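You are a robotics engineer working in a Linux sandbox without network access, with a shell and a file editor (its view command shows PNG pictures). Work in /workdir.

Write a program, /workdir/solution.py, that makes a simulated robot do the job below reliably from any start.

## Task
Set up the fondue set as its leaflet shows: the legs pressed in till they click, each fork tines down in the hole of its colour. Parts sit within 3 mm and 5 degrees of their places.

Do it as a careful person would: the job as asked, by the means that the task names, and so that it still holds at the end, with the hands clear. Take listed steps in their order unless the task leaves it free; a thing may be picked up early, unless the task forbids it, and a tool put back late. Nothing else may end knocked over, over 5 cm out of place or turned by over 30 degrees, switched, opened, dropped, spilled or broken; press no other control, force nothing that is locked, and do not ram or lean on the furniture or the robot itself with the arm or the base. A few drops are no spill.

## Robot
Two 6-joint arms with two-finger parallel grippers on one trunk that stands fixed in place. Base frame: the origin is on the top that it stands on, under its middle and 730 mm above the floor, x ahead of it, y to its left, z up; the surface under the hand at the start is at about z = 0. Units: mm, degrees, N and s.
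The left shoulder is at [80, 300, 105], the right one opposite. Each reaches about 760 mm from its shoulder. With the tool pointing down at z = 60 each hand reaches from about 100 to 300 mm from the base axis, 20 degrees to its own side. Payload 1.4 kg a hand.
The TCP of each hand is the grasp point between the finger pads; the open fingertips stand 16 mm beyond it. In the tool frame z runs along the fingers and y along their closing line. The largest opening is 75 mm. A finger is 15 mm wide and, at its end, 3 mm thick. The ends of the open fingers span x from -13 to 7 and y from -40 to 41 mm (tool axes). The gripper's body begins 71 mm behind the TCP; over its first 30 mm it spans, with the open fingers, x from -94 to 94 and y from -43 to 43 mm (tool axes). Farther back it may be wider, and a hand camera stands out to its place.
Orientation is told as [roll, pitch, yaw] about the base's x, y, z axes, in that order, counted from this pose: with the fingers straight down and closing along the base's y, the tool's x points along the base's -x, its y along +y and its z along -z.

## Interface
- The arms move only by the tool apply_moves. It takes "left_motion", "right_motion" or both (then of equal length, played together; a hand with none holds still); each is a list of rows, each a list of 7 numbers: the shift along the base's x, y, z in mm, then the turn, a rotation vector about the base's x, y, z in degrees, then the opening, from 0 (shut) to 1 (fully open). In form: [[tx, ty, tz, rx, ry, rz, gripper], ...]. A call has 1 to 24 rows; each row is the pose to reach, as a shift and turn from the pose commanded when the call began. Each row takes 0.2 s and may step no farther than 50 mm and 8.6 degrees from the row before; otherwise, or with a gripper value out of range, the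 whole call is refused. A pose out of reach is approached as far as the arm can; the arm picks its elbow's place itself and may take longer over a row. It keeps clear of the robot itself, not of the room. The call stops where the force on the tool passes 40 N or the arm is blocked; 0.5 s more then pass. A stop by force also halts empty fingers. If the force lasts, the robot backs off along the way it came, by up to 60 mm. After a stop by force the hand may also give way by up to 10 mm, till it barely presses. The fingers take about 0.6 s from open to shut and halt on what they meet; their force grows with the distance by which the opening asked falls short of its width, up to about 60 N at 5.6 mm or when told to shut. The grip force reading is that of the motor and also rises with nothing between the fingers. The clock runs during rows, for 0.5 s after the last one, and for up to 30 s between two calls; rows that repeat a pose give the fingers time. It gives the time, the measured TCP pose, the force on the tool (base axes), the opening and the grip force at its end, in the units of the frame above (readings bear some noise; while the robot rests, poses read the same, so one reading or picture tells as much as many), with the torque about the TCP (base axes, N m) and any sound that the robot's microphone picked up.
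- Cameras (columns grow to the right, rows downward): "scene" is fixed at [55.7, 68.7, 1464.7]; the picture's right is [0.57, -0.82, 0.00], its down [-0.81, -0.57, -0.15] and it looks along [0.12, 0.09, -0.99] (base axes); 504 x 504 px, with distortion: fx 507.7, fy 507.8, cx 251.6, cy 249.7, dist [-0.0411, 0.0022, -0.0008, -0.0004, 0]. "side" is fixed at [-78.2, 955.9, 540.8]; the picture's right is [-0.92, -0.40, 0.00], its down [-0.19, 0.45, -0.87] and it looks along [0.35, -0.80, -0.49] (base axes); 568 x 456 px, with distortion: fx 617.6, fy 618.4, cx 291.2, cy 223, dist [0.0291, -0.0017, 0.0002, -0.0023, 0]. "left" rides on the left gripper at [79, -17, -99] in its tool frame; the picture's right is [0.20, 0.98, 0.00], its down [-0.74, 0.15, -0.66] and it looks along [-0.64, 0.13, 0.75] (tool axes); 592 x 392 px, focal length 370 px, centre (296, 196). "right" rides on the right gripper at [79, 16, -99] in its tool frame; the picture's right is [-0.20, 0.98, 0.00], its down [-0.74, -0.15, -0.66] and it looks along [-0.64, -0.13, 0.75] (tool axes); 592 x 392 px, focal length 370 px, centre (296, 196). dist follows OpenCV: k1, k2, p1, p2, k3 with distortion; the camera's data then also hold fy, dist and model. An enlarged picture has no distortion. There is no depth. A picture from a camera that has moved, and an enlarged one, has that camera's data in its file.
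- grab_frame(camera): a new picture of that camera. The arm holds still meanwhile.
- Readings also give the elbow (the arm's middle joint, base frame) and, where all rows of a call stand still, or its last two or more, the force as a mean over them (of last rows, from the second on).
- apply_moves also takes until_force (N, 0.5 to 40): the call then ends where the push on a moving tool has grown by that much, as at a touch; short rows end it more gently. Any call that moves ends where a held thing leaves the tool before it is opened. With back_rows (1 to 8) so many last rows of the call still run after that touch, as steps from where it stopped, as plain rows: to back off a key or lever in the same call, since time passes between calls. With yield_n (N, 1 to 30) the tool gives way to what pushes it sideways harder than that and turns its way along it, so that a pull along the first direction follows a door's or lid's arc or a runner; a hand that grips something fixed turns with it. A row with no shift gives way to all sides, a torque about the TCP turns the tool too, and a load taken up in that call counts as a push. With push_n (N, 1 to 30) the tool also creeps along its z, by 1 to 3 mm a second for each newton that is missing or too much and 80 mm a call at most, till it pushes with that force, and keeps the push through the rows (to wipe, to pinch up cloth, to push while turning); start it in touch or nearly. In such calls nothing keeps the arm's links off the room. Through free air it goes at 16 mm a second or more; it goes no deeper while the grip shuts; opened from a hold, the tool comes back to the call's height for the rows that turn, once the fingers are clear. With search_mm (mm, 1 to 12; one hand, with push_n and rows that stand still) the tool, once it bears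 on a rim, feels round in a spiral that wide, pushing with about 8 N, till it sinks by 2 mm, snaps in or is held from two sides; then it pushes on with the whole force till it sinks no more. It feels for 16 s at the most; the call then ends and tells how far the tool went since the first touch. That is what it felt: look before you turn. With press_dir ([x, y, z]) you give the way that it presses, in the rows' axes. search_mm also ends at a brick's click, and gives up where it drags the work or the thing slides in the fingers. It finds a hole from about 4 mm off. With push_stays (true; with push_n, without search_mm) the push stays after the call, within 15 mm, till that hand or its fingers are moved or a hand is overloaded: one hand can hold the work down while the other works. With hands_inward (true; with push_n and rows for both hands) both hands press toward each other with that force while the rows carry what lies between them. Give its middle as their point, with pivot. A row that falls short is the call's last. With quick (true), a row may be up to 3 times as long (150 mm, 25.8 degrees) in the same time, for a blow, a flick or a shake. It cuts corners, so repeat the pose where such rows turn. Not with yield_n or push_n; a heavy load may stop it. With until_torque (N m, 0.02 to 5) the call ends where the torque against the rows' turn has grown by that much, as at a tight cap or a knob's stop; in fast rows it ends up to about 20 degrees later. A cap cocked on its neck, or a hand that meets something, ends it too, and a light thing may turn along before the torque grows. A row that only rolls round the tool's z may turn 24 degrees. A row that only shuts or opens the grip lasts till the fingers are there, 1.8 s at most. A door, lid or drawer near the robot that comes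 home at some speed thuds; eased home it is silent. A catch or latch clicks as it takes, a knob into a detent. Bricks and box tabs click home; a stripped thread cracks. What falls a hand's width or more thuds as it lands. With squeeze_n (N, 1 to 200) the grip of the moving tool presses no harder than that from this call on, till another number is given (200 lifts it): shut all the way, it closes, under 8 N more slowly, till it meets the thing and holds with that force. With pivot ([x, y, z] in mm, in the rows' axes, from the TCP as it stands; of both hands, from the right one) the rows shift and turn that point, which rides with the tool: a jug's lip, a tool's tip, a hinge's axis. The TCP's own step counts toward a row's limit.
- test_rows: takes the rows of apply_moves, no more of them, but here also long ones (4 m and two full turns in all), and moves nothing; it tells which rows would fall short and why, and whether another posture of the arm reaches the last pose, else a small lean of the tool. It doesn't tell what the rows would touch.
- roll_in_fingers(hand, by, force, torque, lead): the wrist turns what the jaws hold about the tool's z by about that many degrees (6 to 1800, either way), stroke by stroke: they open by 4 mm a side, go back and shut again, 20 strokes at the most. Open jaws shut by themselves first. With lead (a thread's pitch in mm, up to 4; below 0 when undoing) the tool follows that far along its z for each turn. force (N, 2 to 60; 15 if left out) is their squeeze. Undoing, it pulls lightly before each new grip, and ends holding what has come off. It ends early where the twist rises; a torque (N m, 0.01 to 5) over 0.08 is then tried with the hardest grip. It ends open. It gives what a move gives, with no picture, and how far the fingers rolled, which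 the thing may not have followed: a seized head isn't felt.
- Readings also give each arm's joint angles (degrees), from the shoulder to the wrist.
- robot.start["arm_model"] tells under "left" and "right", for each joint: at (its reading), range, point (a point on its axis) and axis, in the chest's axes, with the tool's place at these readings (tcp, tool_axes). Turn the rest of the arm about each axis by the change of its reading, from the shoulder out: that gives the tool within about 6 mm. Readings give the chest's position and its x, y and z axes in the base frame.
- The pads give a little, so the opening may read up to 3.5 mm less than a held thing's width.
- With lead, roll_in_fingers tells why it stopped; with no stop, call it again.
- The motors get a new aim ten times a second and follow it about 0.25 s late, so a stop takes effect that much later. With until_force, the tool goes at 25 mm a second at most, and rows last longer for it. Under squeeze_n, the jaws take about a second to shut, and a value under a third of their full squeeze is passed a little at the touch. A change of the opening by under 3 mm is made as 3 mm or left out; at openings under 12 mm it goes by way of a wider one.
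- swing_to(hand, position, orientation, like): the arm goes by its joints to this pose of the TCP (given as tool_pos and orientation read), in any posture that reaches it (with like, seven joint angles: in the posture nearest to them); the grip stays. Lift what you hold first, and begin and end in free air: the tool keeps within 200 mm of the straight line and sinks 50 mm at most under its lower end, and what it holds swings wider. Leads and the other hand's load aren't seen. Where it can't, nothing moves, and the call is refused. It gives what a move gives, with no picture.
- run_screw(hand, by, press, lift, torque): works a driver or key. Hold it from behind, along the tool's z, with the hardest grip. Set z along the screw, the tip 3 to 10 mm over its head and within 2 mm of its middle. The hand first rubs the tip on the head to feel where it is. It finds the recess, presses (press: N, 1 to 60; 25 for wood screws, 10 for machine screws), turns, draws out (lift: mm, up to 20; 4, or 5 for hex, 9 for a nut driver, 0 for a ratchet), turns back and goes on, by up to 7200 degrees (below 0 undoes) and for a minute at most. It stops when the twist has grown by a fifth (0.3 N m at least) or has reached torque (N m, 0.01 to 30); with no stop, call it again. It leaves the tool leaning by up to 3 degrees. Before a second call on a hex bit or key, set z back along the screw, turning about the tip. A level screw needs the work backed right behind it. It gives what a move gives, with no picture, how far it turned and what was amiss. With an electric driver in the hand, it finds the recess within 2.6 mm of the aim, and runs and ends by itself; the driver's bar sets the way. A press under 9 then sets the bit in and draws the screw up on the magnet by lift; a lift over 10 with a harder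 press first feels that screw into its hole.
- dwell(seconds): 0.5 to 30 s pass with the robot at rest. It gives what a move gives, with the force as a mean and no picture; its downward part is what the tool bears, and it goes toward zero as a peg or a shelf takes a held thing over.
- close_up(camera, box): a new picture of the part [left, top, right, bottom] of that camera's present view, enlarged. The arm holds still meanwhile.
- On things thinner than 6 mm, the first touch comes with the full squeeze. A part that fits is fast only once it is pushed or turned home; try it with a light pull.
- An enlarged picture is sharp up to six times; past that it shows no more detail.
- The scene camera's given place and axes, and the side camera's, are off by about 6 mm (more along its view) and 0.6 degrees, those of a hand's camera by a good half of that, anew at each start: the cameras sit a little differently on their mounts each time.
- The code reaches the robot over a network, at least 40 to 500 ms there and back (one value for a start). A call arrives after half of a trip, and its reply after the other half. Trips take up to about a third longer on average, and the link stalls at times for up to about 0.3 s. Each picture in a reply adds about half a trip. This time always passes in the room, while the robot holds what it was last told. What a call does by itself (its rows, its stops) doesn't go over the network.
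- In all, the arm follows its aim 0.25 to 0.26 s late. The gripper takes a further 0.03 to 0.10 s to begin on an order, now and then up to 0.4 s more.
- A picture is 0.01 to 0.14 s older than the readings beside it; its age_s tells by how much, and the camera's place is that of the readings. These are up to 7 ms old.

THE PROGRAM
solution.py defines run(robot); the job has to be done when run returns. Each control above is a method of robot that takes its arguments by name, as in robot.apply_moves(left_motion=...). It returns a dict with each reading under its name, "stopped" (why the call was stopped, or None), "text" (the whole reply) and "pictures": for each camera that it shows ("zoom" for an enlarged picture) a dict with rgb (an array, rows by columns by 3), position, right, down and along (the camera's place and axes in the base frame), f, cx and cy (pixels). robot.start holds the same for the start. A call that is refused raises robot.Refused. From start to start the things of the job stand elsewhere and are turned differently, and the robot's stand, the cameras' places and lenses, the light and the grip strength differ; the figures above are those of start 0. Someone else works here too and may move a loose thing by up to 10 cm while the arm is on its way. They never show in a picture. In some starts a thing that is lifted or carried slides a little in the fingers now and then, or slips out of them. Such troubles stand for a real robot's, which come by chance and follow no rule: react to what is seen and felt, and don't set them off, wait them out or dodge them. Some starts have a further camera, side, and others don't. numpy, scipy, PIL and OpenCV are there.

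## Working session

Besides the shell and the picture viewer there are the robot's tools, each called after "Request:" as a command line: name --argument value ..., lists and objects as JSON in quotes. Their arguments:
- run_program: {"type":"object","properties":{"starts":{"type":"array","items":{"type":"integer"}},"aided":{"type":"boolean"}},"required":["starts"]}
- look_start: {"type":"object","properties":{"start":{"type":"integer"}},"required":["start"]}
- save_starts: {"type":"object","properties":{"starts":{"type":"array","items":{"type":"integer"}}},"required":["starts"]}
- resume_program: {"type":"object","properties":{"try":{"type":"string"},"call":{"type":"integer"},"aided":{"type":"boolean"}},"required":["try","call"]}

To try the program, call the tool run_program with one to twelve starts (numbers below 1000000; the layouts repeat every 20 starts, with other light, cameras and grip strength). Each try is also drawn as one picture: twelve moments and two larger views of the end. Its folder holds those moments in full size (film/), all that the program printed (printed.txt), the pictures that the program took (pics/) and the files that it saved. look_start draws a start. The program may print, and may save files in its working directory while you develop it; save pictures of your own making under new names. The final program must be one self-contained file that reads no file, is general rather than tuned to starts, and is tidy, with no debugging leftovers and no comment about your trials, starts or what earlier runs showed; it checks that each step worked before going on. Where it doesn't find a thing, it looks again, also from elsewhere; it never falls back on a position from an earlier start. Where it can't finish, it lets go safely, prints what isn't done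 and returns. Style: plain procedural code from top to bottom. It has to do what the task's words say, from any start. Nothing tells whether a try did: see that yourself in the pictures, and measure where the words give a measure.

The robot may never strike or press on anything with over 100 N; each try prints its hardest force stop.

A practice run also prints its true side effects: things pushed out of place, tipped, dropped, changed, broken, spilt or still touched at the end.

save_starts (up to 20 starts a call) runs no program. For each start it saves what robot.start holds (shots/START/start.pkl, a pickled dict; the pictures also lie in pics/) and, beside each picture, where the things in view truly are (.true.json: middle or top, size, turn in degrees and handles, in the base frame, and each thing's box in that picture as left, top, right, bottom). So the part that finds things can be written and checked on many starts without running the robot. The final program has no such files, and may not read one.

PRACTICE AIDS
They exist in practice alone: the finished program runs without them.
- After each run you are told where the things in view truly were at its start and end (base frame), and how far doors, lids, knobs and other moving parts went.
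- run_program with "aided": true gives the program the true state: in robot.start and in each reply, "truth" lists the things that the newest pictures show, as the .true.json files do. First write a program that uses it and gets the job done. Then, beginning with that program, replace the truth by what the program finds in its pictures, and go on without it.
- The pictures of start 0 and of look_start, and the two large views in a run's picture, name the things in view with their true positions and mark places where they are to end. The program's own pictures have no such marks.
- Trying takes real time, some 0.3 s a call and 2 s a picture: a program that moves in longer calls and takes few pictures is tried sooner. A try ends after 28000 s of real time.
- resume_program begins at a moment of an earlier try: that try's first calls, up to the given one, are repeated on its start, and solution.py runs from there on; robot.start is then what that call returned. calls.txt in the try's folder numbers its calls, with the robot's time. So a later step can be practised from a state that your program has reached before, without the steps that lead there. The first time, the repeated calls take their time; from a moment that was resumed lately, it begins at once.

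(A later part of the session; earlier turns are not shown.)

```bash
cd /workdir && cat src/e_look.py
```

```text
# ------------------------------------------------------------------ looking with the hands

def viewpoints(job, arm, target, distances, room):
    """Reachable tool poses, `room` clear of everything, that point the camera at `target`; with motor angles and eyes."""
    yaw, pitch, roll, distance = grid(range(-165, 181, 15), (-10, 0, 8, 16, 26, 38, 52, 66), (-25, 0, 25), distances).T
    turns = about('z', heading(target - arm['foot'])) @ about('y', -pitch) @ about('x', roll) @ tilt(yaw)
    cameras = turns @ hand_camera(arm)
    eyes = target - cameras[:, :3, :3] @ unit(np.array([0, -0.22, 1])) * distance[:, None]
    tools = frame(eyes - cameras[:, :3, 3]) @ turns
    q = motor_angles(arm, tools)
    able = np.flatnonzero((joint_room(arm, q) > 4) & (eyes[:, 2] > target[2] + 0.3 * distance))
    gaps = arm_gaps(arm, q[able], obstacles(job, arm), hand_balls(arm, arm['opening'])).min(1)
    able = able[gaps > np.clip(np.sort(gaps)[-20:].min(initial=room), room / 2, room)]
    if not len(able):
        raise Failed('there is no place to look from')
    return tools[able], q[able], eyes[able]


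def two_viewpoints(job, arm, target, distances, name, *wanted, face=UP):
    """Two tool poses, on well different sides of a part, from which the camera sees most of each `wanted` set of points."""
    tools, q, eyes = viewpoints(job, arm, target, distances, 24)
    own = make_view(arm['robot'].start['pictures'][arm['hand']], hand_camera(arm), hand_hulls(arm['opening']))
    solids = behind(job, {'hand': arm['hand']}, name)['solids']
    shares = [(in_sight(solids, eyes[:, None], points) * pick_pixels(own['clear'], project(own, points, inverse(tools)))).mean(1)
              for points in wanted]
    seen = np.mean(shares, 0) - 3 * np.maximum(0.4 - np.min(shares, 0), 0)
    rays, way = eyes - target, np.abs(q - angles_now(arm)).max(1)
    cost = length(rays) / 100 + np.abs(angle(rays, face) - 40) / 25 + np.abs(q[:, 4] - 90) / 60 + np.abs(q[:, 5]) / 150 - 8 * seen
    sides = unit(rays[:, :2])
    pairs = (cost + way / 150)[:, None] + cost + 8 * (sides @ sides.T) ** 2 + np.abs(q[:, None] - q).max(-1) / 150
    note('viewpoints', arm['hand'], len(q), pairs.min(), seen[list(np.unravel_index(pairs.argmin(), pairs.shape))])  # dbg
    return tools[list(np.unravel_index(pairs.argmin(), pairs.shape))]


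def outline_points(thing, pose, count):
    """Some points spread over a thing's outline."""
    edges = thing['shape'](np.array([-200.0, 0, 400]))
    return carry(pose, edges[np.linspace(0, len(edges) - 1, count).astype(int), :3])


def behind(job, view, without=None):
    """The view with what may hide the part `without`, or else the base."""
    solids = set_solids(job, without)[0 if without else len(BASE['solids']):]
    for arm in job['arms']:
        solids += load_solids(arm, without)
        solids += [] if arm['hand'] == view['hand'] else arm_solids(arm)
    return dict(view, solids=solids)


def base_in(job, view, doubt):
    """The base's pose as it appears in a view whose direction may be off by `doubt` degrees."""
    view, step = behind(job, view), 0.6 if doubt > 3 else 0.3
    turns = np.arange(-doubt, doubt + 0.01, step)
    turns = frame(turn=grid(turns, turns, np.arange(-(doubt // 2), doubt // 2 + 1) * 1.5))
    poses = view['pose'] @ turns @ inverse(view['pose']) @ job['base']
    pose = poses[best_match(view, visible_edges(view, BASE, job['base'])[::2], poses, step * 4).argmax()]
    for reach in (min(doubt, 5), 1.5):
        pose, quality, information = fit_outline([view], BASE, pose, [doubt] * 3 + [doubt / 2.5] * 3, reach)
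    return pose, quality, information


def calibrate(job, arm, count):
    """Look at the base from several sides and fit the arm's model to what the camera sees."""
    floor = np.diag([0.4, 0.4, 0.3, 0.1, 0.1, 0.1]) ** 2
    target, sights, tried = carry(job['base'], [[0, -40, 45]])[0], [], []

    def misses(fit, usual=1e6):
        """What the model leaves unexplained; a sight that misses by far more than `usual` counts less."""
        rows = np.array([weight @ six_of(inverse(job['base']) @ true_tool(arm, q, fit) @ hand_camera(arm, fit) @ seen)
                         for q, seen, weight in sights])
        return np.r_[(rows * (1 + (length(rows)[:, None] / usual) ** 2) ** -0.42).ravel(), fit / FIT_SPREAD]

    while len(sights) < count and len(tried) < count + 6:
        tools, q, eyes = viewpoints(job, arm, target, (200, 250, 310), 55 if len(sights) < 2 else 28)
        value = -np.abs(angle(eyes - target, UP) - 25) * 1.2 - np.abs(length(eyes - target) - 230) / 4
        value -= 3 * np.maximum(np.abs(q[:, 4] - 90) - 45, 0)
        if tried:
            value += length((q[:, None] - tried) * [2, 1, 1, 1, 1.2, 0.5]).min(1) - np.abs(q - tried[-1]).max(1) / 8
        else:
            value -= np.abs(q[:, 5]) + np.abs(q[:, 4] - 90)
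        tried.append(q[value.argmax()])
        if not reaches(job, arm, tools[value.argmax()]):
            continue
        view = hand_view(arm)
        pose, quality, information = base_in(job, view, 12 if len(sights) < 2 else 8 if len(sights) < 4 else 3)
        note('calibrate', arm['hand'], view['angles'].round(), quality, six_of(inverse(job['base']) @ pose))  # dbg
        if quality > 0.7:
            weight = np.linalg.cholesky(np.linalg.inv(np.linalg.inv(information + np.eye(6) * 0.01) + floor)).T
            sights.append((view['angles'], inverse(view['pose']) @ pose, weight))
            result = least_squares(misses, arm['fit'])
            if result.cost < 200:
                arm['fit'] = result.x
            else:  # the sights contradict each other
                del sights[-1 if len(sights) > 2 else 0:]
    if len(sights) > 4:
        arm['fit'] = least_squares(partial(misses, usual=5), arm['fit']).x
    if len(sights) < count / 2:
        raise Failed(f"the {arm['hand']} hand's camera can't make out the base")
    note('fit', arm['fit'], length(misses(arm['fit'])[:-18].reshape(-1, 6)))  # dbg
    mark('arm', {k: v for k, v in arm.items() if k not in ('robot', 'reply')})  # dbg


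def anchored(job, view, doubt):
    """The view with its camera's pose corrected by the base, or None if it doesn't show the base where that is held to be."""
    if doubt > 1:
        pose, quality, _ = base_in(job, view, doubt)
    else:
        pose, quality, _ = fit_outline([behind(job, view)], BASE, job['base'], [1.2, 1.2, 0.7, 0.2, 0.2, 0.2], 3)
    note('base', quality, six_of(inverse(job['base']) @ pose))  # dbg
    return dict(view, pose=job['base'] @ inverse(pose) @ view['pose']) if quality > 0.6 else None


def middle_of(name, pose):
    return carry(pose, [[0, 0, PARTS[name]['middle']]])[0]


def goal_of(job, name):
    return job['base'] @ PARTS[name]['goal']


def part_in(job, views, name, guess, spread, axes=None, share=1.0):
    """A part's pose in some views, or None if they don't show it within `spread` of `guess`."""
    views, part = [behind(job, view, name) for view in views], PARTS[name]
    axes = frame(middle_of(name, guess)) if axes is None else axes
    pose, match = search_pose(views, part, guess, spread, axes)
    pose = fit_outline(views, part, guess, np.array(spread) / 2, 1.5, axes, pose)[0]
    if name == 'pot' and len(views) > 1:  # only its small handles tell how it is turned
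        upright = frame(middle_of(name, pose))
        start, match = search_pose(views, part, pose, [2, 2, 2, 1, 1, 12], upright)
        pose = fit_outline(views, part, pose, [1, 1, 1, 0.5, 0.5, 6], 1.5, upright, start)[0]
    note('part', name, len(views), match, six_of(inverse(axes) @ pose @ inverse(guess) @ axes), pose[:3, 3])  # dbg
    return pose if match > part['match'] * share else None


def evidence(job, views, name, pose):
    """How strongly the views speak for a pose: its match, weighed by how much of the outline they show."""
    outlines = [visible_edges(behind(job, view, name), PARTS[name], pose) for view in views]
    counts = [int(pick_pixels(view['clear'], project(view, edges[:, :3], pose)).sum()) for view, edges in zip(views, outlines)]
    matches = [best_match(view, edges, pose[None], 0.7)[0] for view, edges in zip(views, outlines)]
    note('evidence', name, np.array(matches), counts)  # dbg
    return np.dot(matches, counts) / (sum(counts) + 1) ** 0.5


def near_goal(job, name, pose):
    return length((pose - goal_of(job, name))[:3, 3]) < 20


def could_lie(job, name, pose):
    """Whether a loose part could lie like this: on something, and not sunk into anything."""
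    under = [TABLE, *put_at(job['base'], SURROUNDINGS[:1]), *set_solids(dict(job, stands=[]), name)]
    gaps = gaps_to(under, carry(pose, surface_points(PARTS[name]['solids'])))
    return -8 < gaps.min() < 9 + PARTS[name].get('stand', 0) and gaps_to(under[2:], middle_of(name, pose)[None])[0] > 1


def views_of_loose(job, name, pose):
    """Two views of a part that lies about, from the working hand."""
    arm, views = job['arms'][0], []
    distances = (230, 270, 320) if PARTS[name]['kind'] in ('pot', 'ring', 'fork') else (170, 210, 270)
    park(job, job['arms'][1], 0)
    points, face = outline_points(PARTS[name], pose, 15), pose[:3, 2] if PARTS[name].get('flat') else UP
    for tool in two_viewpoints(job, arm, middle_of(name, pose), distances, name, points, face=face):
        travel(job, arm, tool)
        views.append(hand_view(arm))
    return views


def set_viewpoints(job, arm, name, pose):
    """Two tool poses that show a part at or over its place together with the base, and the points to enlarge."""
    target, marks, shown = pose[:3, 3] + UP * 15, outline_points(BASE, job['base'], 13), None
    if PARTS[name]['kind'] == 'fork':
        marks = carry(job['base'], grid(np.linspace(-68, 68, 6), [HOLE_ROW - 13, HOLE_ROW + 13], [BLOCK_TOP]))
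        target[2], shown = BLOCK_TOP + 35, [*marks, *(circle(20, BLOCK_TOP + 135, 4) + target * [1, 1, 0])]
    return two_viewpoints(job, arm, target, (180, 220, 270, 330, 400), name, outline_points(PARTS[name], pose, 13), marks), shown


def views_in_set(job, arm, name, pose):
    """Two views of a part at or over its place, corrected by the base where they show it."""
    (tools, shown), views = set_viewpoints(job, arm, name, pose), []
    for tool in tools:
        travel(job, arm, tool)
        views.append(hand_view(arm, shown))
    park(job, job['arms'][1], 0)
    return [view for view in (anchored(job, view, 2) for view in views) if view] or [dict(view, adrift=True) for view in views]


def inspect(job, name):
    """Look at a part from two sides and note its pose, or forget it if it isn't there. Returns whether it is."""
    (arm, helper), kind, guess = job['arms'], PARTS[name]['kind'], job['things'][name]
    if not near_goal(job, name, guess):
        views = views_of_loose(job, name, guess)
    elif kind == 'fork':
        views = views_in_set(job, helper, name, guess)
    else:
        park(job, helper, 0)
        views = views_in_set(job, arm, name, guess)
    lean = {'cup': 18, 'tin': 18, 'lid': 18, 'fork': 8}.get(kind, 6)
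    turn = {'lid': 23, 'pot': 8}.get(kind, 8 * (abs(guess[2, 2]) < 0.7))
    starts = [guess]
    if 'flip' in PARTS[name] and guess[2, 2] < 0.7:
        starts.append(guess @ frame(UP * PARTS[name]['flip']) @ about('x', 180))
    rounds = [(starts, [12, 12, 10, lean, lean, turn], 1), (starts, [22, 22, 18, 22, 22, turn * 2], 1.1)]
    if name in job['upset'] and kind in ('cup', 'tin', 'lid'):  # it may lie cocked on an edge
        middle = frame(middle_of(name, guess))
        rounds.append((middle @ frame(turn=circle(35, 0, 6)) @ inverse(middle) @ guess, [18, 18, 14, 15, 15, turn], 1.1))
    del job['things'][name]
    for starts, spread, share in rounds:
        poses = [part_in(job, views, name, start, spread, share=share) for start in starts]
        poses = [pose for pose in poses if pose is not None and (near_goal(job, name, pose) or could_lie(job, name, pose))
                 and not all(edge_on(view, PARTS[name], pose) for view in views)]
        if poses:
            job['things'][name] = max(poses, key=partial(evidence, job, views, name))
            break
    pose = job['things'].get(name)  # dbg
    mark('inspect', (name, [(v['id'], v['pose'], v['tool']) for v in views], guess, pose))  # dbg
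    return name in job['things']


def check_grip(job, arm, fresh=False):
    """Look where a freshly taken part sits in the fingers, or whether it has slid since. Returns the view."""
    name, view = arm['holds'], hand_view(arm)
    part, tool, views = PARTS[name], view['tool'], [behind(job, view, name)]
    guess = tool @ arm['held']
    near = fit_outline(views, part, guess, [2.5, 0.4, 2.5, 0.7, 1, 0.7], 2.5, tool)[0]
    start = search_pose(views, part, guess, [9, 0.7, 12, 2, 14, 2], tool)[0]
    far = fit_outline(views, part, guess, [5, 0.5, 6, 1.2, 7, 1.2], 1.5, tool, start)[0]
    gain = outline_length(views[0], part, far) / outline_length(views[0], part, near)
    moved = length((near - guess)[:3, 3])
    note('held', name, 'near', six_of(inverse(tool) @ near @ inverse(arm['held'])), 'gain', gain, six_of(inverse(tool) @ far @ inverse(arm['held'])))  # dbg
    if gain > 1.12 and length((far - near)[:3, 3]) > 1.5:
        arm.update(held=inverse(tool) @ far, seen=inverse(tool) @ far, slid=True)
    elif fresh or moved > 2 and outline_length(views[0], part, near) > 1.12 * outline_length(views[0], part, guess):
        arm.update(held=inverse(tool) @ near, seen=inverse(tool) @ near, slid=not fresh)
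    return view


def watch_grip(job):
    """Look with the other hand, from two sides, how the held part stands to the base. Returns whether that worked."""
    arm, helper = job['arms']
    name, believed = arm['holds'], tool_now(arm) @ arm['held']
    try:
        views = views_in_set(job, helper, name, believed)
    except Failed:
        park(job, helper, 0)
        return False
    spread = [8, 3, 2 if PARTS[name]['kind'] == 'leg' else 8, 2, 9, 2]
    pose = None if 'adrift' in views[0] else part_in(job, views, name, believed, spread, tool_now(arm), 0.75)
    if pose is not None:
        arm['held'] = inverse(tool_now(arm)) @ pose
    return pose is not None
```

```bash
cd /workdir && cat src/f_find.py
```

```text
# ------------------------------------------------------------------ searching the table

def scene_views(robot, arms):
    """Enlarged pictures from the scene camera that together cover the table."""
    camera, views = read_camera(robot.start['pictures']['scene']), []
    hidden = [np.vstack(surface_points([part]) + circle(22, 0, 6)[:, None]) for arm in arms for part in arm_solids(arm)]
    for target in grid((170, 470), (-600, -300, 0, 300, 600), [20]):
        picture = take_picture(robot, 'scene', zoom_box(robot, 'scene', camera, target + grid([-190, 190], [-190, 190], [0])))
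        views.append(dict(make_view(picture, read_camera(picture), hidden), target=target, reach=150))
        views[-1]['id'] = DEV['n']  # dbg
    return views


def tops(solids, points):
    """The height of the highest of some solids at each point, or the table's."""
    heights = np.zeros(len(points))
    for part in solids:
        levels = surface_points([part])[:, 2]
        inside = gaps_to([part], points * [1, 1, 0] + UP * levels.mean(), 1.0) < 0
        heights = np.maximum(heights, inside * levels.max().round(3))
    return heights


def table_spots(job, step):
    """Spots where a loose part may lie: on the table, the board or the base's plate."""
    spots, surroundings = grid(np.arange(20, 620, step), np.arange(-750, 750, step), [0]), put_at(job['base'], SURROUNDINGS)
    spots[:, 2] = tops([surroundings[0], *put_at(job['base'], BASE['solids'][:1])], spots)
    return spots[(gaps_to(surroundings[1:], spots + UP * 30) > 0) & (length(spots - job['arms'][0]['foot']) < 630)]


def leaning(thing, lean, yaws):
    """Poses of a thing that leans by so many degrees, with its middle at the origin."""
    return about('z', np.array(yaws)) @ about('y', -lean) @ frame(-UP * thing['middle'])


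def resting(thing, spots, lean, height):
    """A way in which a thing may lie: its poses about its middle, and the places for that middle."""
    return leaning(thing, lean, range(0, 360, 8) if lean == 90 else thing.get('yaws', [0])), spots + UP * height


def propped(job, name):
    """The ways in which a part that has fallen may lie on other things or lean against them: at each spot, as low as it can."""
    part, corner = PARTS[name], job['base'][:3, 3] - [300, 400, 0]
    solids = put_at(job['base'], SURROUNDINGS[:1]) + set_solids(job, name)
    ground = tops(solids, grid(range(500), range(700), [0]) + corner).reshape(500, 700).T
    spots, points = grid(range(60, 430, 4), range(60, 640, 4), [0]), surface_points(part['solids'], 12)
    turns = frame(turn=np.vstack([circle(lean, 0, lean // 3 + 1) for lean in range(0, 50, 12)]))
    shapes = carry(turns @ frame(-UP * part['middle']), points)
    heights = np.array([(pick_pixels(ground, spots[:, None] + shape) - shape[:, 2]).max(1) for shape in shapes])
    low = (heights < heights.min(0) + 3) & (heights.min(0) > BOARD_TOP + part['middle'] + 1)
    return [(turn @ leaning(part, 0, part.get('yaws', [0])), (spots + corner + np.outer(height, UP))[lowest])
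            for turn, height, lowest in zip(turns, heights, low)]


def likely_spots(view, spots, thing):
    """The spots at which the view could show the thing's middle, in groups that are seen from about the same side."""
    spots = spots[np.abs(spots - view['target'])[:, :2].max(1) <= view['reach']]
    pixels = project(view, spots)
    likely = pick_pixels(view['clear'], pixels) > 0
    if 'hue' in thing:
        hues = np.clip(128 + 100 * np.log(view['rgb'] + 25) @ thing['hue'], 0, 255).astype(np.uint8)
        likely &= pick_pixels(cv2.subtract(hues, cv2.medianBlur(hues, 51)), pixels) > 20
    groups = np.rint((spots[likely] - view['target']) / view['pose'][2, 3] * 3)[:, :2] @ [1, 100]
    return [spots[likely][groups == group] for group in np.unique(groups)]


def sightings(views, thing, ways, slack=(0, 0, 0)):
    """The best few places at which the views show something like a thing that lies in one of these ways, give or take
    some `slack` in height and lean: the match and pose of each."""
    found, middles, best, step = [], [], [], thing.get('step', 4)
    for view, (turns, spots) in product(views, ways):
        for near, turn in product(likely_spots(view, spots, thing), turns):
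            if edge_on(view, thing, frame(near.mean(0)) @ turn):
                continue
            poses, edges = frame(near) @ turn, visible_edges(view, thing, frame(near.mean(0)) @ turn)
            poses = poses[np.argsort(-best_match(view, edges[::len(edges) // 14 + 1], poses, step))[:100]]
            found += zip(best_match(view, edges, poses, step), poses, [view] * len(poses))
    for _, pose, view in sorted(found, key=lambda entry: -entry[0]):
        middle = carry(pose, [UP * thing['middle']])[0]
        if all(length(middle - other) > 15 for other in middles):
            middles.append(middle)
            best.append(search_pose([view], thing, pose, [8, 8, *slack, 8], frame(middle))[::-1])
        if len(best) == 12:
            break
    return best


def leads_to(job, views, name):
    """Where the views show something like a missing part, each with a value: its match, less for what is unlikely."""
    part, upset, known = PARTS[name], name in job['upset'], set_solids(dict(job, stands=[]))[1:]
    spots, found = table_spots(job, part.get('step', 4)), []
    spots = spots if upset else spots[spots[:, 2] <= BOARD_TOP]
    for lean, height in part['rests'] if upset else [np.add(part['rests'][0], (0, part.get('stand', 0)))]:
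        free = spots[gaps_to(known + job['mistakes'].get(name, []), spots + UP * height) > 11]
        found += [(match - abs(lean - part['rests'][0][0]) / 1000, pose)
                  for match, pose in sightings(views, part, [resting(part, free, lean, height)])
                  if in_sight(known, views[0]['pose'][:3, 3], middle_of(name, pose)[None], 3)[0]]
    if upset and name in ('cup', 'tin', 'lid', 'ring'):
        found += [(match - 0.03, pose) for match, pose in sightings(views, part, propped(job, name), (4, 8, 8))]
    likely = [solid(0, 99, at=job['last'][name][:2])] if name in job['last'] else put_at(job['base'], SURROUNDINGS[:1])
    return [(match - np.clip(gaps_to(likely, middle_of(name, pose)[None] * [1, 1, 0], 300.0)[0] - 110, 0, 150) / 1000, pose)
            for match, pose in found]


def has_room(job, name, pose):
    """Whether a part at this pose is clear of those that are known, and of what it has been mistaken for."""
    known, mistakes, middle = set_solids(dict(job, stands=[]))[1:], job['mistakes'].get(name, []), middle_of(name, pose)[None]
    return (gaps_to(known, middle)[0] > (0 if name in job['upset'] else 11) and gaps_to(mistakes, middle)[0] > 11
            and gaps_to(known + mistakes, carry(pose, surface_points(PARTS[name]['solids']))).min() > -8)


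def note_parts(job, views, leads, least):
    """Add what the views show to the `leads` for each missing part, and take up the likeliest that matches well enough."""
    for name, part in PARTS.items():
        if name in job['things']:
            continue
        leads[name] = [lead for lead in leads[name] + leads_to(job, views, name) if has_room(job, name, lead[1])]
        value, pose = max(leads[name], key=lambda lead: lead[0], default=(0, None))
        note('leads', name, least, ' '.join('%.2f%s%d' % (m, middle_of(name, p).round(), angle(p[:3, 2], UP)) for m, p in sorted(leads[name], key=lambda l: -l[0])[:3]))  # dbg
        if value > least * (0.9 if 'hue' in part else 1):
            job['things'][name] = pose


def search_by_hand(job, views, leads, names):
    """Look over the table with the hand's camera till these parts are found; first where the `views` are blind."""
    arm, spots = job['arms'][0], table_spots(job, 20) + UP * 20
    azimuth, reach, pitch, yaw = grid(range(-75, 76, 15), (200, 270, 340), (5, 15, 25), (-105, -70, 0, 70, 105)).T
    tools = (frame(arm['foot']) @ about('z', azimuth) @ frame(np.outer(reach, [1, 0, 0]) + UP * 190)
             @ about('y', -pitch) @ tilt(yaw))
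    tools = tools[joint_room(arm, motor_angles(arm, tools)) > 3]
    tools = tools[arm_gaps(arm, motor_angles(arm, tools), obstacles(job, arm), hand_balls(arm, arm['opening'])).min(1) > 35]
    local = carry(inverse(tools @ hand_camera(arm)), spots)
    sees = (np.abs(local[..., :2] / local[..., 2:] - [0, -0.22]) < [0.65, 0.22]).all(-1)
    sees &= (length(local) < 430) & (local[..., 2] > 0)
    hidden = np.all([pick_pixels(view['clear'], project(view, spots + circle(25, 0, 4)[:, None])) == 0 for view in views], 0)
    unseen = (0.05 + hidden.mean(0)) * np.exp(-gaps_to(put_at(job['base'], SURROUNDINGS[:1]), spots, 300.0) / 120)
    for name in set(names) & set(job['last']):
        unseen = unseen / 5 + (0.25 + hidden.mean(0)) * np.exp(-(length(spots - job['last'][name]) / 130) ** 2)
    for least in np.linspace(0.56, 0.36, 12):
        if all(name in job['things'] for name in names):
            break
        best = (sees @ unseen).argmax()
        if reaches(job, arm, tools[best]):
            note_parts(job, [dict(hand_view(arm), target=spots[sees[best]].mean(0), reach=260)], leads, least)
            unseen[sees[best]] /= 4
        sees[best] = False


def search(job, name, moved):
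    """Look for a part that isn't where it was held to be, with the arms out of the way and high over the board.

    If it is thought to have `moved`, what has changed since the survey and lies near its last place comes first."""
    wary = dict(job, stands=job['stands'] + put_at(job['base'], [solid(0, 72, half=BOARD_HALF + 60, at=BOARD_MIDDLE)]))
    rise(job['arms'][0])
    for arm in job['arms']:
        park(wary, arm, 100)
    views, leads = scene_views(job['robot'], job['arms']), {name: [] for name in PARTS}
    if moved:
        views = [dict(view, earlier=earlier) for view, earlier in zip(views, job['views'])]
    else:
        job = dict(job, last={})
    note_parts(job, views, leads, 0.5)
    for arm in job['arms']:
        park(wary, arm, 0)
    search_by_hand(job, views, leads, [name])


def dismiss(job, name, pose):
    """Note that what was taken for a part is something else."""
    job['things'].pop(name, None)
    job['mistakes'].setdefault(name, []).append(solid(0, 200, 12, at=middle_of(name, pose)[:2]))


def locate(job, name):
    """Find out exactly where a part is. Returns whether it was found."""
    for searches in range(10):
        if searches == 5:
            job['mistakes'].pop(name, None)
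        if searches > 2:
            job['upset'].add(name)
        if searches:
            search(job, name, moved=searches % 3 != 2)
        if name not in job['things']:
            continue
        guess = job['things'][name]
        try:
            if inspect(job, name):
                return True
        except Failed:
            if near_goal(job, name, guess):
                raise
            del job['things'][name]
        if searches:
            dismiss(job, name, guess)
        else:
            job['last'][name] = middle_of(name, guess)
    return False


def survey(robot, arms):
    """Find the base and the parts, and calibrate both arms. The arm nearer to the base works, the other one watches."""
    for swing in (100, 50, 0):
        for arm in arms:
            way = [np.linspace(a, b, 25) for a, b in ((angles_now(arm), folded(arm, 0)), (folded(arm, 0), folded(arm, swing)))]
            play(arm, paced(arm, np.vstack(way), 45))
        views = scene_views(robot, arms)
        spots = grid(np.arange(200, 620, 4), np.arange(-600, 600, 4), [0])
        match, base = max(sightings(views, BASE, [resting(BASE, spots, 0, 0)]), key=lambda lead: lead[0])
        note('base at', match, six_of(base))  # dbg
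        if match > 0.6:
            break
    else:
        raise Failed("the base can't be found")
    arms.sort(key=lambda arm: length(arm['foot'] - base[:3, 3]))
    job = dict(robot=robot, arms=arms, base=base, views=views, things={}, stands=[],
               last={}, upset=set(), mistakes={}, clicked=set())
    leads = {name: [] for name in PARTS}
    note_parts(job, views, leads, 0.58)
    for arm, count in zip(arms[::-1], (3, 8)):
        park(job, arms[1], 0)
        park(job, arm, 0)
        calibrate(job, arm, count)
    search_by_hand(job, views, leads, PARTS)
    job['stands'] = [solid(0, 32, 28, at=pose[:2, 3]) for name, pose in job['things'].items() if PARTS[name]['kind'] == 'leg']
    job['shunned'] = [part for name, pose in job['things'].items() if PARTS[name]['kind'] == 'fork'
                      for part in put_at(pose, [solid(0, 178, 25)])]
    return job
```

```bash
cd /workdir && cat src/g_steps.py src/h_job.py
```

```text
# ------------------------------------------------------------------ taking and placing

def levelled(job, name, pose):
    """The pose without a tilt that is too small to be told from none, and not sunk into the board."""
    axis, middle = np.abs(pose[2, :3]).argmax(), frame(UP * PARTS[name]['middle'])
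    upright = UP * np.sign(pose[2, axis])
    if angle(pose[:3, axis], upright) < 7.5:
        pose = swung(pose @ middle, axis, upright) @ inverse(middle)
    under = [TABLE, *put_at(job['base'], SURROUNDINGS[:1])]
    return raised(pose, max(-gaps_to(under, carry(pose, surface_points(PARTS[name]['solids']))).min(), 0))


def leaving_merits(job, name, places):
    """For each of the part's grasps, how well it serves at the best of some places."""
    return np.max([placing_merits(job, name, place, grasp_tools(name, place)).max(0) for place in places], 0)


def choose_grasp(job, name, places):
    """The grasp that serves best both where the part is and at one of `places`, as a tool pose in the part's frame."""
    taking, leaving = taking_merits(job, name, job['things'][name]), leaving_merits(job, name, places)
    least = np.minimum(taking, leaving)
    value = np.where(least > 0, least + 0.3 * (taking + leaving) - [cost for _, cost in PARTS[name]['grasps']], -9)
    best = np.unravel_index(value.argmax(), value.shape)
    note('grasp', name, [int(b) for b in best], taking[best], leaving[best[1]])  # dbg
    return grasp_tools(name, np.eye(4))[best] if value[best] > -9 else None


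def choose_place(job, name, places):
    """Which of `places`, and how turned, the hand reaches best with the part as it holds it."""
    places = (np.array(places)[:, None] @ PARTS[name]['spins']).reshape(-1, 4, 4)
    value = placing_merits(job, name, places[0], raised(places, 2.5) @ inverse(job['arms'][0]['held']))
    note('place', name, len(places), value.max(), six_of(places[value.argmax()]))  # dbg
    return places[value.argmax()] if value.max() > 0 else None


def stopovers(job, name, places):
    """Poses on free spots of the board from which one grasp brings the part to one of `places`."""
    part, spots, found = PARTS[name], table_spots(job, 20), []
    spots, leaving = spots[spots[:, 2] == BOARD_TOP], leaving_merits(job, name, places)
    for lean, height in part['rests']:
        for turn in raised(leaning(part, lean, range(0, 360, 20) if lean == 90 else [0]), height):
            points = carry(frame(spots) @ turn, surface_points(part['solids']))
            inside = -gaps_to(put_at(job['base'], SURROUNDINGS[:1]), points * [1, 1, 0] - UP * 20).max(1)
            room = np.minimum(gaps_to(set_solids(job, name) + job['shunned'], points, 45.0).min(1), inside * 2)
            for best in np.argsort(np.abs(length(spots - job['arms'][0]['foot']) - 280) / 8 - room)[:8:3]:
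                pose = frame(spots[best]) @ turn
                if room[best] > 15 and np.minimum(taking_merits(job, name, pose), leaving).max() > 0.4:
                    found.append(pose)
    return found


def shortest_way(job, name, choose, least_stops=0):
    """What `choose` picks for the part's place or else for a stopover on the way there, and the number of stopovers."""
    places = [raised(goal_of(job, name), PARTS[name].get('let_go', 0))]
    mate = PARTS[name].get('follows')
    if mate:
        places[0][:2, 3] += 0.6 * (job['things'][mate] - goal_of(job, mate))[:2, 3]
    for stops in range(3):
        chosen = choose(job, name, places) if places and stops >= least_stops else None
        if chosen is not None:
            return chosen, stops
        places = places and stopovers(job, name, places)
    raise Failed(f'there is no way to bring the {name} to its place')


def close_in(job, name, grasp):
    """Bring the open fingers round a part, checking on the way that it is still there."""
    arm, part = job['arms'][0], PARTS[name]
    arm['opening'], first = part['opening'], job['things'][name]
    heights, spread = [part['rise'] + 15, part['rise'] - 15, 0], [6, 6, 4, 0.4, 0.4, 0.5]
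    if name == 'ring':  # it is low and lies far out, where the arm gives most
        heights, spread = [*heights[:2], 14, 0], [13, 13, 10, 2.5, 2.5, 0.5]
    travel(job, arm, above(arm, first @ grasp, heights[0]))
    for high, low in zip(heights, heights[1:]):
        pose = part_in(job, [hand_view(arm)], name, job['things'][name], spread)
        if pose is None:
            raise Failed(f'the {name} is no longer where it was')
        job['things'][name] = pose
        rebase(arm)
        if not low and length((tool_now(arm) - pose @ grasp)[:2, 3]) > 3:
            glide(arm, raised(pose @ grasp, high), 8)
            rebase(arm)
        glide(arm, raised(pose @ grasp, low), 8)
    if name == 'ring' and length((tool_now(arm) - pose @ grasp)[:3, 3]) < 6:
        rebase(arm)
        glide(arm, raised(pose @ grasp, np.clip((first - pose)[2, 3] + 2, -3, 0)), 8)
    if length((tool_now(arm) - pose @ grasp)[:3, 3]) > (7.5 if part['kind'] in ('fork', 'ring') else 4.5):
        raise Failed(f"the fingers don't get round the {name}")
    if held_up(arm) > 3 and part['kind'] == 'fork':
        glide(arm, raised(tool_now(arm), 1), 8)


def take(job, name, grasp):
    arm, part = job['arms'][0], PARTS[name]
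    close_in(job, name, grasp)
    job['upset'].add(name)
    if abs(set_opening(arm, 0) + 1.5 - part['width']) > 3.5:
        raise Failed(f"the fingers didn't shut on the {name}")
    held = inverse(tool_now(arm)) @ job['things'].pop(name)
    held = frame([0, -(held @ grasp)[1, 3], 0]) @ held
    arm.update(holds=name, slid=False, held=held, seen=held)
    points = surface_points(load_solids(arm))
    beneath = tops(set_solids(job), grid(*np.linspace(points.min(0), points.max(0), 20).T[:2], [0])).max()
    glide(arm, above(arm, tool_aim(arm), max(part['rise'], beneath + 20 - points[:, 2].min())), 10)
    rebase(arm)
    arm['lifted'] = tool_now(arm)
    check_grip(job, arm, fresh=True)


def turned_like(name, goal, pose):
    """The place `goal`, turned about its own axis as near to `pose` as the part's symmetry allows."""
    turn = heading((inverse(goal) @ pose)[:2, 0])
    return goal @ about('z', turn if PARTS[name]['spins'] is ROUND else 180 * round(turn / 180))


def bring(arm, place, height):
    """Move the held part straight to that height over a place. Returns how it then stands to the place."""
    glide(arm, raised(place, height) @ inverse(arm['held']), 5)
    note('bring', height, six_of(inverse(place) @ tool_now(arm) @ arm['held']))  # dbg
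    return six_of(frame(-place[:3, 3]) @ tool_now(arm) @ arm['held'] @ inverse(place) @ frame(place[:3, 3]))


def lower(arm, place, height, most):
    """Lower the held part toward that height over a place; it has to get down to `most`."""
    if bring(arm, place, height)[2] > most:
        raise Failed(f"the {arm['holds']} doesn't go down")


def settle(arm, place, height):
    """Bring the held part to that height over a place, making up for what the arm falls short."""
    for _ in range(5):
        rebase(arm)
        off = bring(arm, place, height)
        if length(off[:2]) < 0.7 and length(off[3:]) < 1 or off[2] > height + 5:
            break


def aim(job, place):
    """Bring the held part right over its place in the set. Returns that place as this arm has to go for it."""
    arm = job['arms'][0]
    name, entry = arm['holds'], PARTS[arm['holds']]['entry']
    bring(arm, place, entry + 8)
    view = hand_view(arm) if PARTS[name]['kind'] == 'leg' else check_grip(job, arm)
    corrected = name != 'pot' and angle(view['tool'][:3, 2], -UP) < 48 and anchored(job, view, 1)
    watched = (arm['slid'] or not corrected) and watch_grip(job)
    if corrected and not watched:
        place = view['pose'] @ inverse(corrected['pose']) @ place
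    place = turned_like(name, place, tool_now(arm) @ arm['held'])
    settle(arm, place, entry + 3)
    return place


def press(job, name, tool):
    """Push a leg down, harder step by step, till it clicks."""
    arm = job['arms'][0]
    for depth in range(6, 31, 4):
        glide(arm, raised(tool, -depth), 5)
        if arm['clicked'] or held_up(arm) > 11:
            break
    if not arm['clicked']:
        raise Failed(f"the {name} doesn't click")
    job['clicked'].add(name)


def draw_back(arm, opening):
    """Stop pressing, open the fingers and draw them off the part."""
    if held_up(arm) > 4:
        glide(arm, raised(tool_now(arm), -1.5), 6)
    arm['holds'] = None
    set_opening(arm, opening)
    tool = tool_aim(arm)
    glide(arm, frame(-tool[:3, 2] * 42) @ tool if angle(tool[:3, 2], -UP) > 48 else above(arm, tool, 42), 10)
    rebase(arm)


def let_go(job):
    arm = job['arms'][0]
    name = arm['holds']
    job['things'][name] = tool_now(arm) @ arm['held']
    side(job, job['things'][name][:3, 3] + [0, 0, PARTS[name]['entry']])  # dbg
    draw_back(arm, PARTS[name]['width'] + (22 if name == 'pot' else 10))


def stand_fork(job, place):
    """Set down a fork that hangs in its hole. Let go upright it would topple, so it is left leaning toward the hand,
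    with its tines at the hole's far side, and then nudged up a little farther each time till it is seen to stay."""
    arm, helper = job['arms']
    name, tool = arm['holds'], place @ inverse(arm['held'])
    way = np.sign(tool[:3, 2] @ place[:3, 0])
    fingertip = carry(inverse(arm['seen']), [[FINGER[-1, 1], 0, 16], [FINGER[-1, 2], 0, 16]])
    fingertip = fingertip[np.argmax(way * fingertip[:, 0])]
    aslant = place @ frame([way * HOLE_PLAY, 0, 0], [0, -way * 3, 0])
    lower(arm, place, 32, 38)
    lower(arm, place, 12, 18)
    settle(arm, aslant, 6)
    lower(arm, aslant, -1.5, 3.5)
    let_go(job)
    set_opening(arm, 0)
    back = frame(place[:3, :3] @ ([-way * 32, 0, 166] - fingertip)) @ tool
    glide(arm, back, 8)
    tools, shown = set_viewpoints(job, helper, name, aslant)
    sights = unit((tools @ hand_camera(helper) - place)[:, :3, 3])
    travel(job, helper, tools[np.abs(sights @ place[:3, 0]).argmin()])
    for push in np.arange(23, 35, 0.6):
        glide(arm, frame(place[:3, 0] * way * push) @ back, 5)
        note('pushed', push, (tool_now(arm) - back)[:3, 3] @ place[:3, :3] * [way, 1, 1])  # dbg
        glide(arm, back, 8)
        view = hand_view(helper, shown)
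        pose = part_in(job, [anchored(job, view, 2) or view], name, aslant, [3, 2, 3, 1.5, 6, 3], aslant)
        note('stays?', pose is not None and 90 - angle(pose[:3, 2], way * place[:3, 0]), sights @ place[:3, 0])  # dbg
        if pose is None or angle(pose[:3, 2], way * place[:3, 0]) < 93.5:
            break
    job['things'][name] = place


def leave(job, place, in_set):
    """Put the held part down: in its place in the set, or on a free spot."""
    arm = job['arms'][0]
    name, part = arm['holds'], PARTS[arm['holds']]
    travel(job, arm, above(arm, place @ inverse(arm['held']), part['entry'] + 22))
    if part['kind'] != 'leg':
        check_grip(job, arm)
    if in_set:
        place = aim(job, place)
        side(job, place[:3, 3] + [0, 0, part['entry']])  # dbg
        rebase(arm)
        arm.update(slid=True, clicked=False)
        lower(arm, place, part['entry'] - 7, part['entry'] - 4.3)
    else:
        job['shunned'].append(solid(0, 99, 20, at=middle_of(name, place)[:2]))  # a spot is tried only once
    if in_set and part['kind'] == 'fork':
        stand_fork(job, place)
        return
    if in_set and part['kind'] == 'leg':
        press(job, name, place @ inverse(arm['held']))
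    else:
        lower(arm, place, -4 if name == 'pot' else -2, 3.5)
    if in_set and 'let_go' in part:
        settle(arm, place, -1)
    let_go(job)


def press_leg(job, name):
    """Press a leg that stands loose in its socket home, with the fingertips on its shoulder."""
    arm, pose = job['arms'][0], job['things'][name]
    grasp = np.array([tool for tool, _ in grasps([0, 0, 84], (0, 8, -8, 15), range(0, 360, 20))])
    grasp = grasp[merit(arm, pose @ grasp, obstacles(job, arm, name), 16, 40).argmax()]
    close_in(job, name, grasp)
    set_opening(arm, 6)
    arm['clicked'] = False
    press(job, name, raised(tool_aim(arm), -4))
    draw_back(arm, 20)


# ------------------------------------------------------------------ the job

def misfit(job, name):
    """How far the part was last seen from its place, in mm and in degrees."""
    pose, entry = job['things'][name], [[0, 0, PARTS[name].get('judged', PARTS[name]['entry'])]]
    goal = turned_like(name, goal_of(job, name), pose)
    turn = length(six_of(inverse(goal) @ pose)[3:]) if name == 'pot' else angle(pose[:3, 2], goal[:3, 2])
    note('in place?', name, carry(pose, entry)[0] - carry(goal, entry)[0], six_of(inverse(goal) @ pose)[3:])  # dbg
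    return length(carry(pose, entry) - carry(goal, entry))[0], turn


def back_off(job, again=False):
    """After a step has failed: rise clear of what the hand may touch, keeping hold of a part that is still in it.
    If it has failed in the same way `again`, an empty hand is drawn in as well."""
    arm = job['arms'][0]
    park(job, job['arms'][1], 0)
    if not arm['holds'] and arm['opening'] < 12:
        set_opening(arm, min(width_now(arm) + 14, 75))
    rise(arm)
    if arm['holds'] and PARTS[arm['holds']]['kind'] == 'leg':
        travel(job, arm, arm['lifted'])  # a dark leg can't be made out against the dark base
        check_grip(job, arm)
    if again and not arm['holds']:
        park(job, arm, 0)


def set_in(job, name):
    """Bring one part to its place, and look that it is there."""
    arm, kind, failed, troubles, misses, looks = job['arms'][0], PARTS[name]['kind'], False, [], 0, 0
    for tries in range(16):
        try:
            if failed:
                failed = False
                back_off(job, again=troubles[-2:-1] == troubles[-1:])
            if name in job['clicked']:
                job['things'][name] = goal_of(job, name)
                return
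            if not arm['holds']:
                if not locate(job, name):
                    break
                off, turn = misfit(job, name)
                most_off, most_turn = PARTS[name].get('within', (3, 5))
                looks += off < 8
                if kind == 'leg' and off < 8 and turn < 15:
                    press_leg(job, name)
                    continue
                if off < most_off and turn < most_turn or looks > 3 and off < most_off + 1.5 and turn < 4.6:
                    return
                if kind == 'fork' and looks > 5 and off < 8:
                    print(f'The {name} is in its hole, but leans by {turn:.0f} degrees.')
                    return
                if name == 'tin' and off < 20 and tries % 3 == 1:  # the cup may have shifted, with the tin in it
                    set_in(job, 'cup')
                    continue
                job['things'][name] = levelled(job, name, job['things'][name])
                take(job, name, shortest_way(job, name, choose_grasp)[0])
                misses = 0
            misses += 1
            place, stops = shortest_way(job, name, choose_place, least_stops=int(misses % 4 == 0))
            leave(job, place, in_set=stops == 0)
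        except Failed as why:
            print(f'{name}: {why}')
            note('FAILED', name, why)  # dbg
            failed, troubles = True, [*troubles, str(why)]
            if troubles[-3:] == [str(why)] * 3 and name in job['things'] and not near_goal(job, name, job['things'][name]):
                dismiss(job, name, job['things'][name])
                troubles = []
            if arm['lost']:
                job['last'][name], arm['lost'] = tool_now(arm)[:3, 3], False
                if length((tool_now(arm) @ arm['held'] - goal_of(job, name))[:2, 3]) < 45:
                    job['things'][name] = goal_of(job, name)  # it may have dropped right into its place
    raise Failed(f"the {name} couldn't be set in its place")


def clear_hands(job):
    """Put down what the hand still holds, and draw both arms in."""
    arm = job['arms'][0]
    if arm['holds']:
        back_off(job)
        leave(job, shortest_way(job, arm['holds'], choose_place, least_stops=1)[0], in_set=False)
    for arm in job['arms'][::-1]:
        park(job, arm, 0)


def run(robot):
    job, left = None, list(PARTS)
    try:
        job = survey(robot, [describe_arm(robot, hand) for hand in ('left', 'right')])
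        DEV['job'] = job  # dbg
        for name in PARTS:
            set_in(job, name)
            left.remove(name)
            print('ok', name, DEV['n'], job['arms'][0]['reply']['clock'], end='; ')  # dbg
    except (Failed, robot.Refused) as why:
        print(f'Stopped: {why}. Not done: {", ".join(left)}.')
    try:
        if job:
            clear_hands(job)
    except (Failed, robot.Refused) as why:
        print(f"The hands couldn't be drawn clear: {why}.")
    if not left:
        print('The fondue set is set up.')
```

```bash
cd /workdir && ls runs/034_start144 runs/034_start144/film && ls runs/034_start144/pics | wc -l && ls runs/034_start144/pics | head -80 | tr '\n' ' ' && cat pm.py && tail -3 runs/034_start144/calls.txt
```

```text
runs/034_start144:
calls.txt
film
film.png
pics
printed.txt
solution.py

runs/034_start144/film:
00_0s.png
01_56s.png
02_96s.png
03_134s.png
04_178s.png
05_222s.png
06_320s.png
07_412s.png
08_521s.png
09_680s.png
10_942s.png
11_1109s.png
332
000_left.json 000_left.png 000_right.json 000_right.png 000_scene.json 000_scene.png 000_side.json 000_side.png 005_zoom.json 005_zoom.png 006_zoom.json 006_zoom.png 007_zoom.json 007_zoom.png 008_zoom.json 008_zoom.png 009_zoom.json 009_zoom.png 010_zoom.json 010_zoom.png 011_zoom.json 011_zoom.png 012_zoom.json 012_zoom.png 013_zoom.json 013_zoom.png 014_zoom.json 014_zoom.png 020_right.json 020_right.png 024_right.json 024_right.png 028_right.json 028_right.png 034_right.json 034_right.png 042_left.json 042_left.png 047_left.json 047_left.png 054_left.json 054_left.png 057_left.json 057_left.png 062_left.json 062_left.png 066_left.json 066_left.png 069_left.json 069_left.png 073_left.json 073_left.png 076_left.json 076_left.png 081_left.json 081_left.png 085_left.json 085_left.png 088_left.json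 088_left.png 092_left.json 092_left.png 095_left.json 095_left.png 101_left.json 101_left.png 104_left.json 104_left.png 107_left.json 107_left.png 117_left.json 117_left.png 121_left.json 121_left.png 125_left.json 125_left.png 128_left.json 128_left.png 133_zoom.json 133_zoom.png # pm.py RUN_START cols scale from to [cam]: the program's own pictures of a run
import sys,glob,cv2,numpy as np,os
r,s=sys.argv[1].split('_');d='runs/%03d_start%s/pics/'%(int(r),s);cols,sc,a,b=int(sys.argv[2]),float(sys.argv[3]),int(sys.argv[4]),int(sys.argv[5])
fs=sorted((int(os.path.basename(f).split('_')[0]),f) for f in glob.glob(d+'*.png'));ims=[]
for n,f in fs:
    if a<=n<=b and (len(sys.argv)<7 or sys.argv[6] in f):
        im=cv2.resize(cv2.imread(f),(int(592*sc),int(392*sc)),interpolation=cv2.INTER_AREA);cv2.putText(im,os.path.basename(f)[:-4],(3,14),0,0.5,(0,255,255),1);ims.append(im)
ims+=[ims[0]*0]*(-len(ims)%cols)
cv2.imwrite('v/a.png',np.vstack([np.hstack(ims[i:i+cols]) for i in range(0,len(ims),cols)]))
380 1100.7 s dwell
381 1100.9 s grab_frame
382 1108.7 s apply_moves
```

View /workdir/runs/034_start144/film.png

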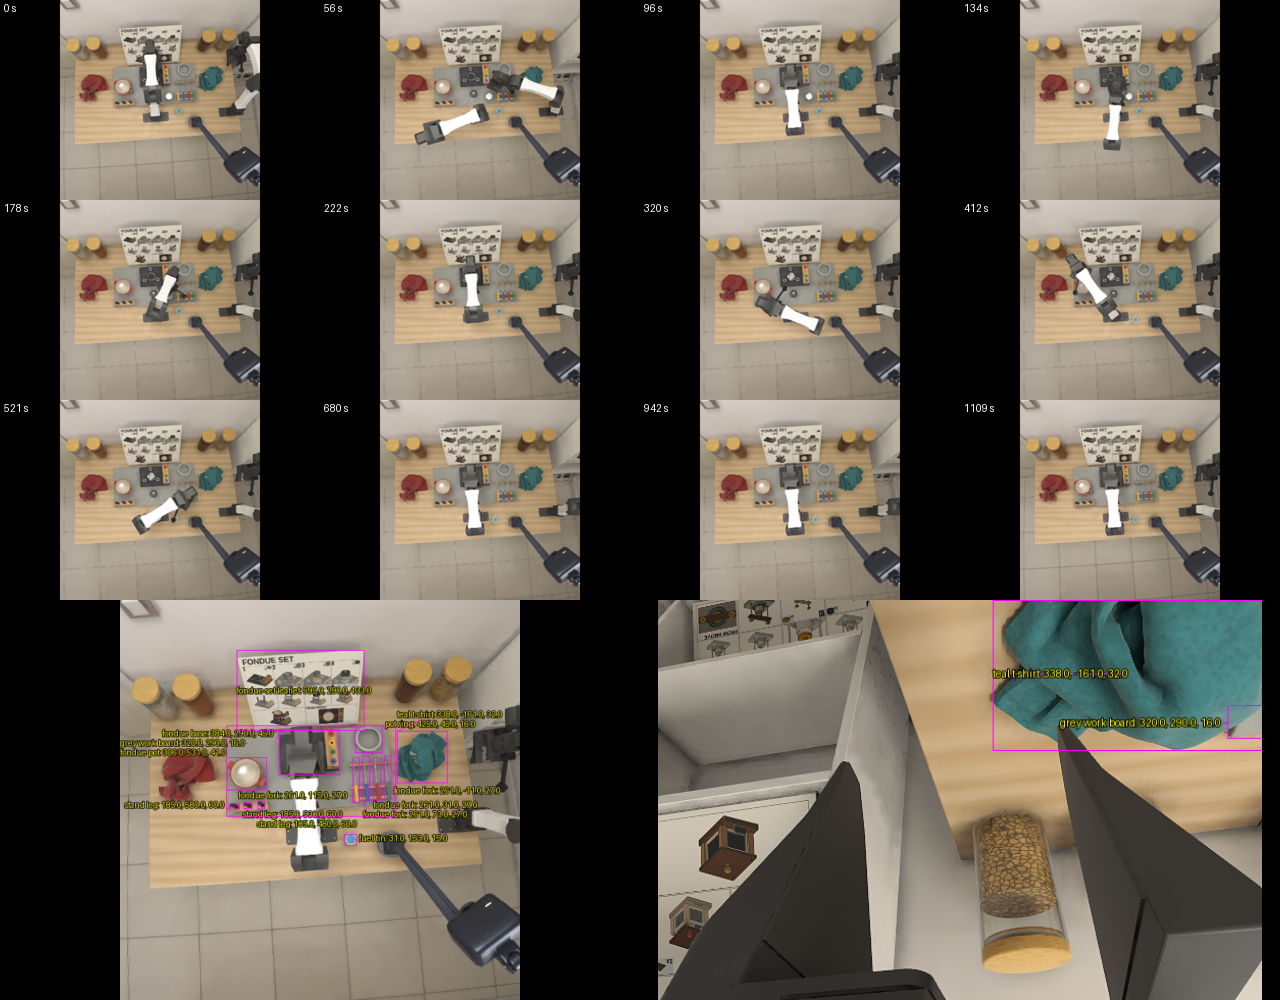

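```bash
cd /workdir && python pm.py 34_144 5 0.55 0 130 && ls runs/034_start144/pics/*.png | xargs -n1 basename | sed 's/.png//' | tr '\n' ' '
```

```text
000_left 000_right 000_scene 000_side 005_zoom 006_zoom 007_zoom 008_zoom 009_zoom 010_zoom 011_zoom 012_zoom 013_zoom 014_zoom 020_right 024_right 028_right 034_right 042_left 047_left 054_left 057_left 062_left 066_left 069_left 073_left 076_left 081_left 085_left 088_left 092_left 095_left 101_left 104_left 107_left 117_left 121_left 125_left 128_left 133_zoom 134_zoom 135_zoom 136_zoom 137_zoom 138_zoom 139_zoom 140_zoom 141_zoom 142_zoom 148_left 156_zoom 157_zoom 158_zoom 159_zoom 160_zoom 161_zoom 162_zoom 163_zoom 164_zoom 165_zoom 172_left 176_left 180_left 183_left 188_left 193_left 199_left 202_left 206_left 210_left 215_left 219_left 224_zoom 225_zoom 226_zoom 227_zoom 228_zoom 229_zoom 230_zoom 231_zoom 232_zoom 233_zoom 240_left 245_left 248_left 253_left 258_zoom 259_zoom 260_zoom 261_zoom 262_zoom 263_zoom 264_zoom 265_zoom 266_zoom 267_zoom 274_left 277_left 281_left 286_zoom 287_zoom 288_zoom 289_zoom 290_zoom 291_zoom 292_zoom 293_zoom 294_zoom 295_zoom 302_left 307_left 310_left 317_zoom 318_zoom 319_zoom 320_zoom 321_zoom 322_zoom 323_zoom 324_zoom 325_zoom 326_zoom 333_left 336_left 339_left 345_zoom 346_zoom 347_zoom 348_zoom 349_zoom 350_zoom 351_zoom 352_zoom 353_zoom 354_zoom 360_left 364_left 367_left 372_zoom 373_zoom 374_zoom 375_zoom 376_zoom 377_zoom 378_zoom 379_zoom 380_zoom 381_zoom 387_left 390_left 394_zoom 395_zoom 396_zoom 397_zoom 398_zoom 399_zoom 400_zoom 401_zoom 402_zoom 403_zoom 410_left 414_left 419_left 423_left 426_left 429_left 
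```

```bash
cd /workdir && python pm.py 34_144 6 0.42 81 253 left
```

```text
(no output)
```

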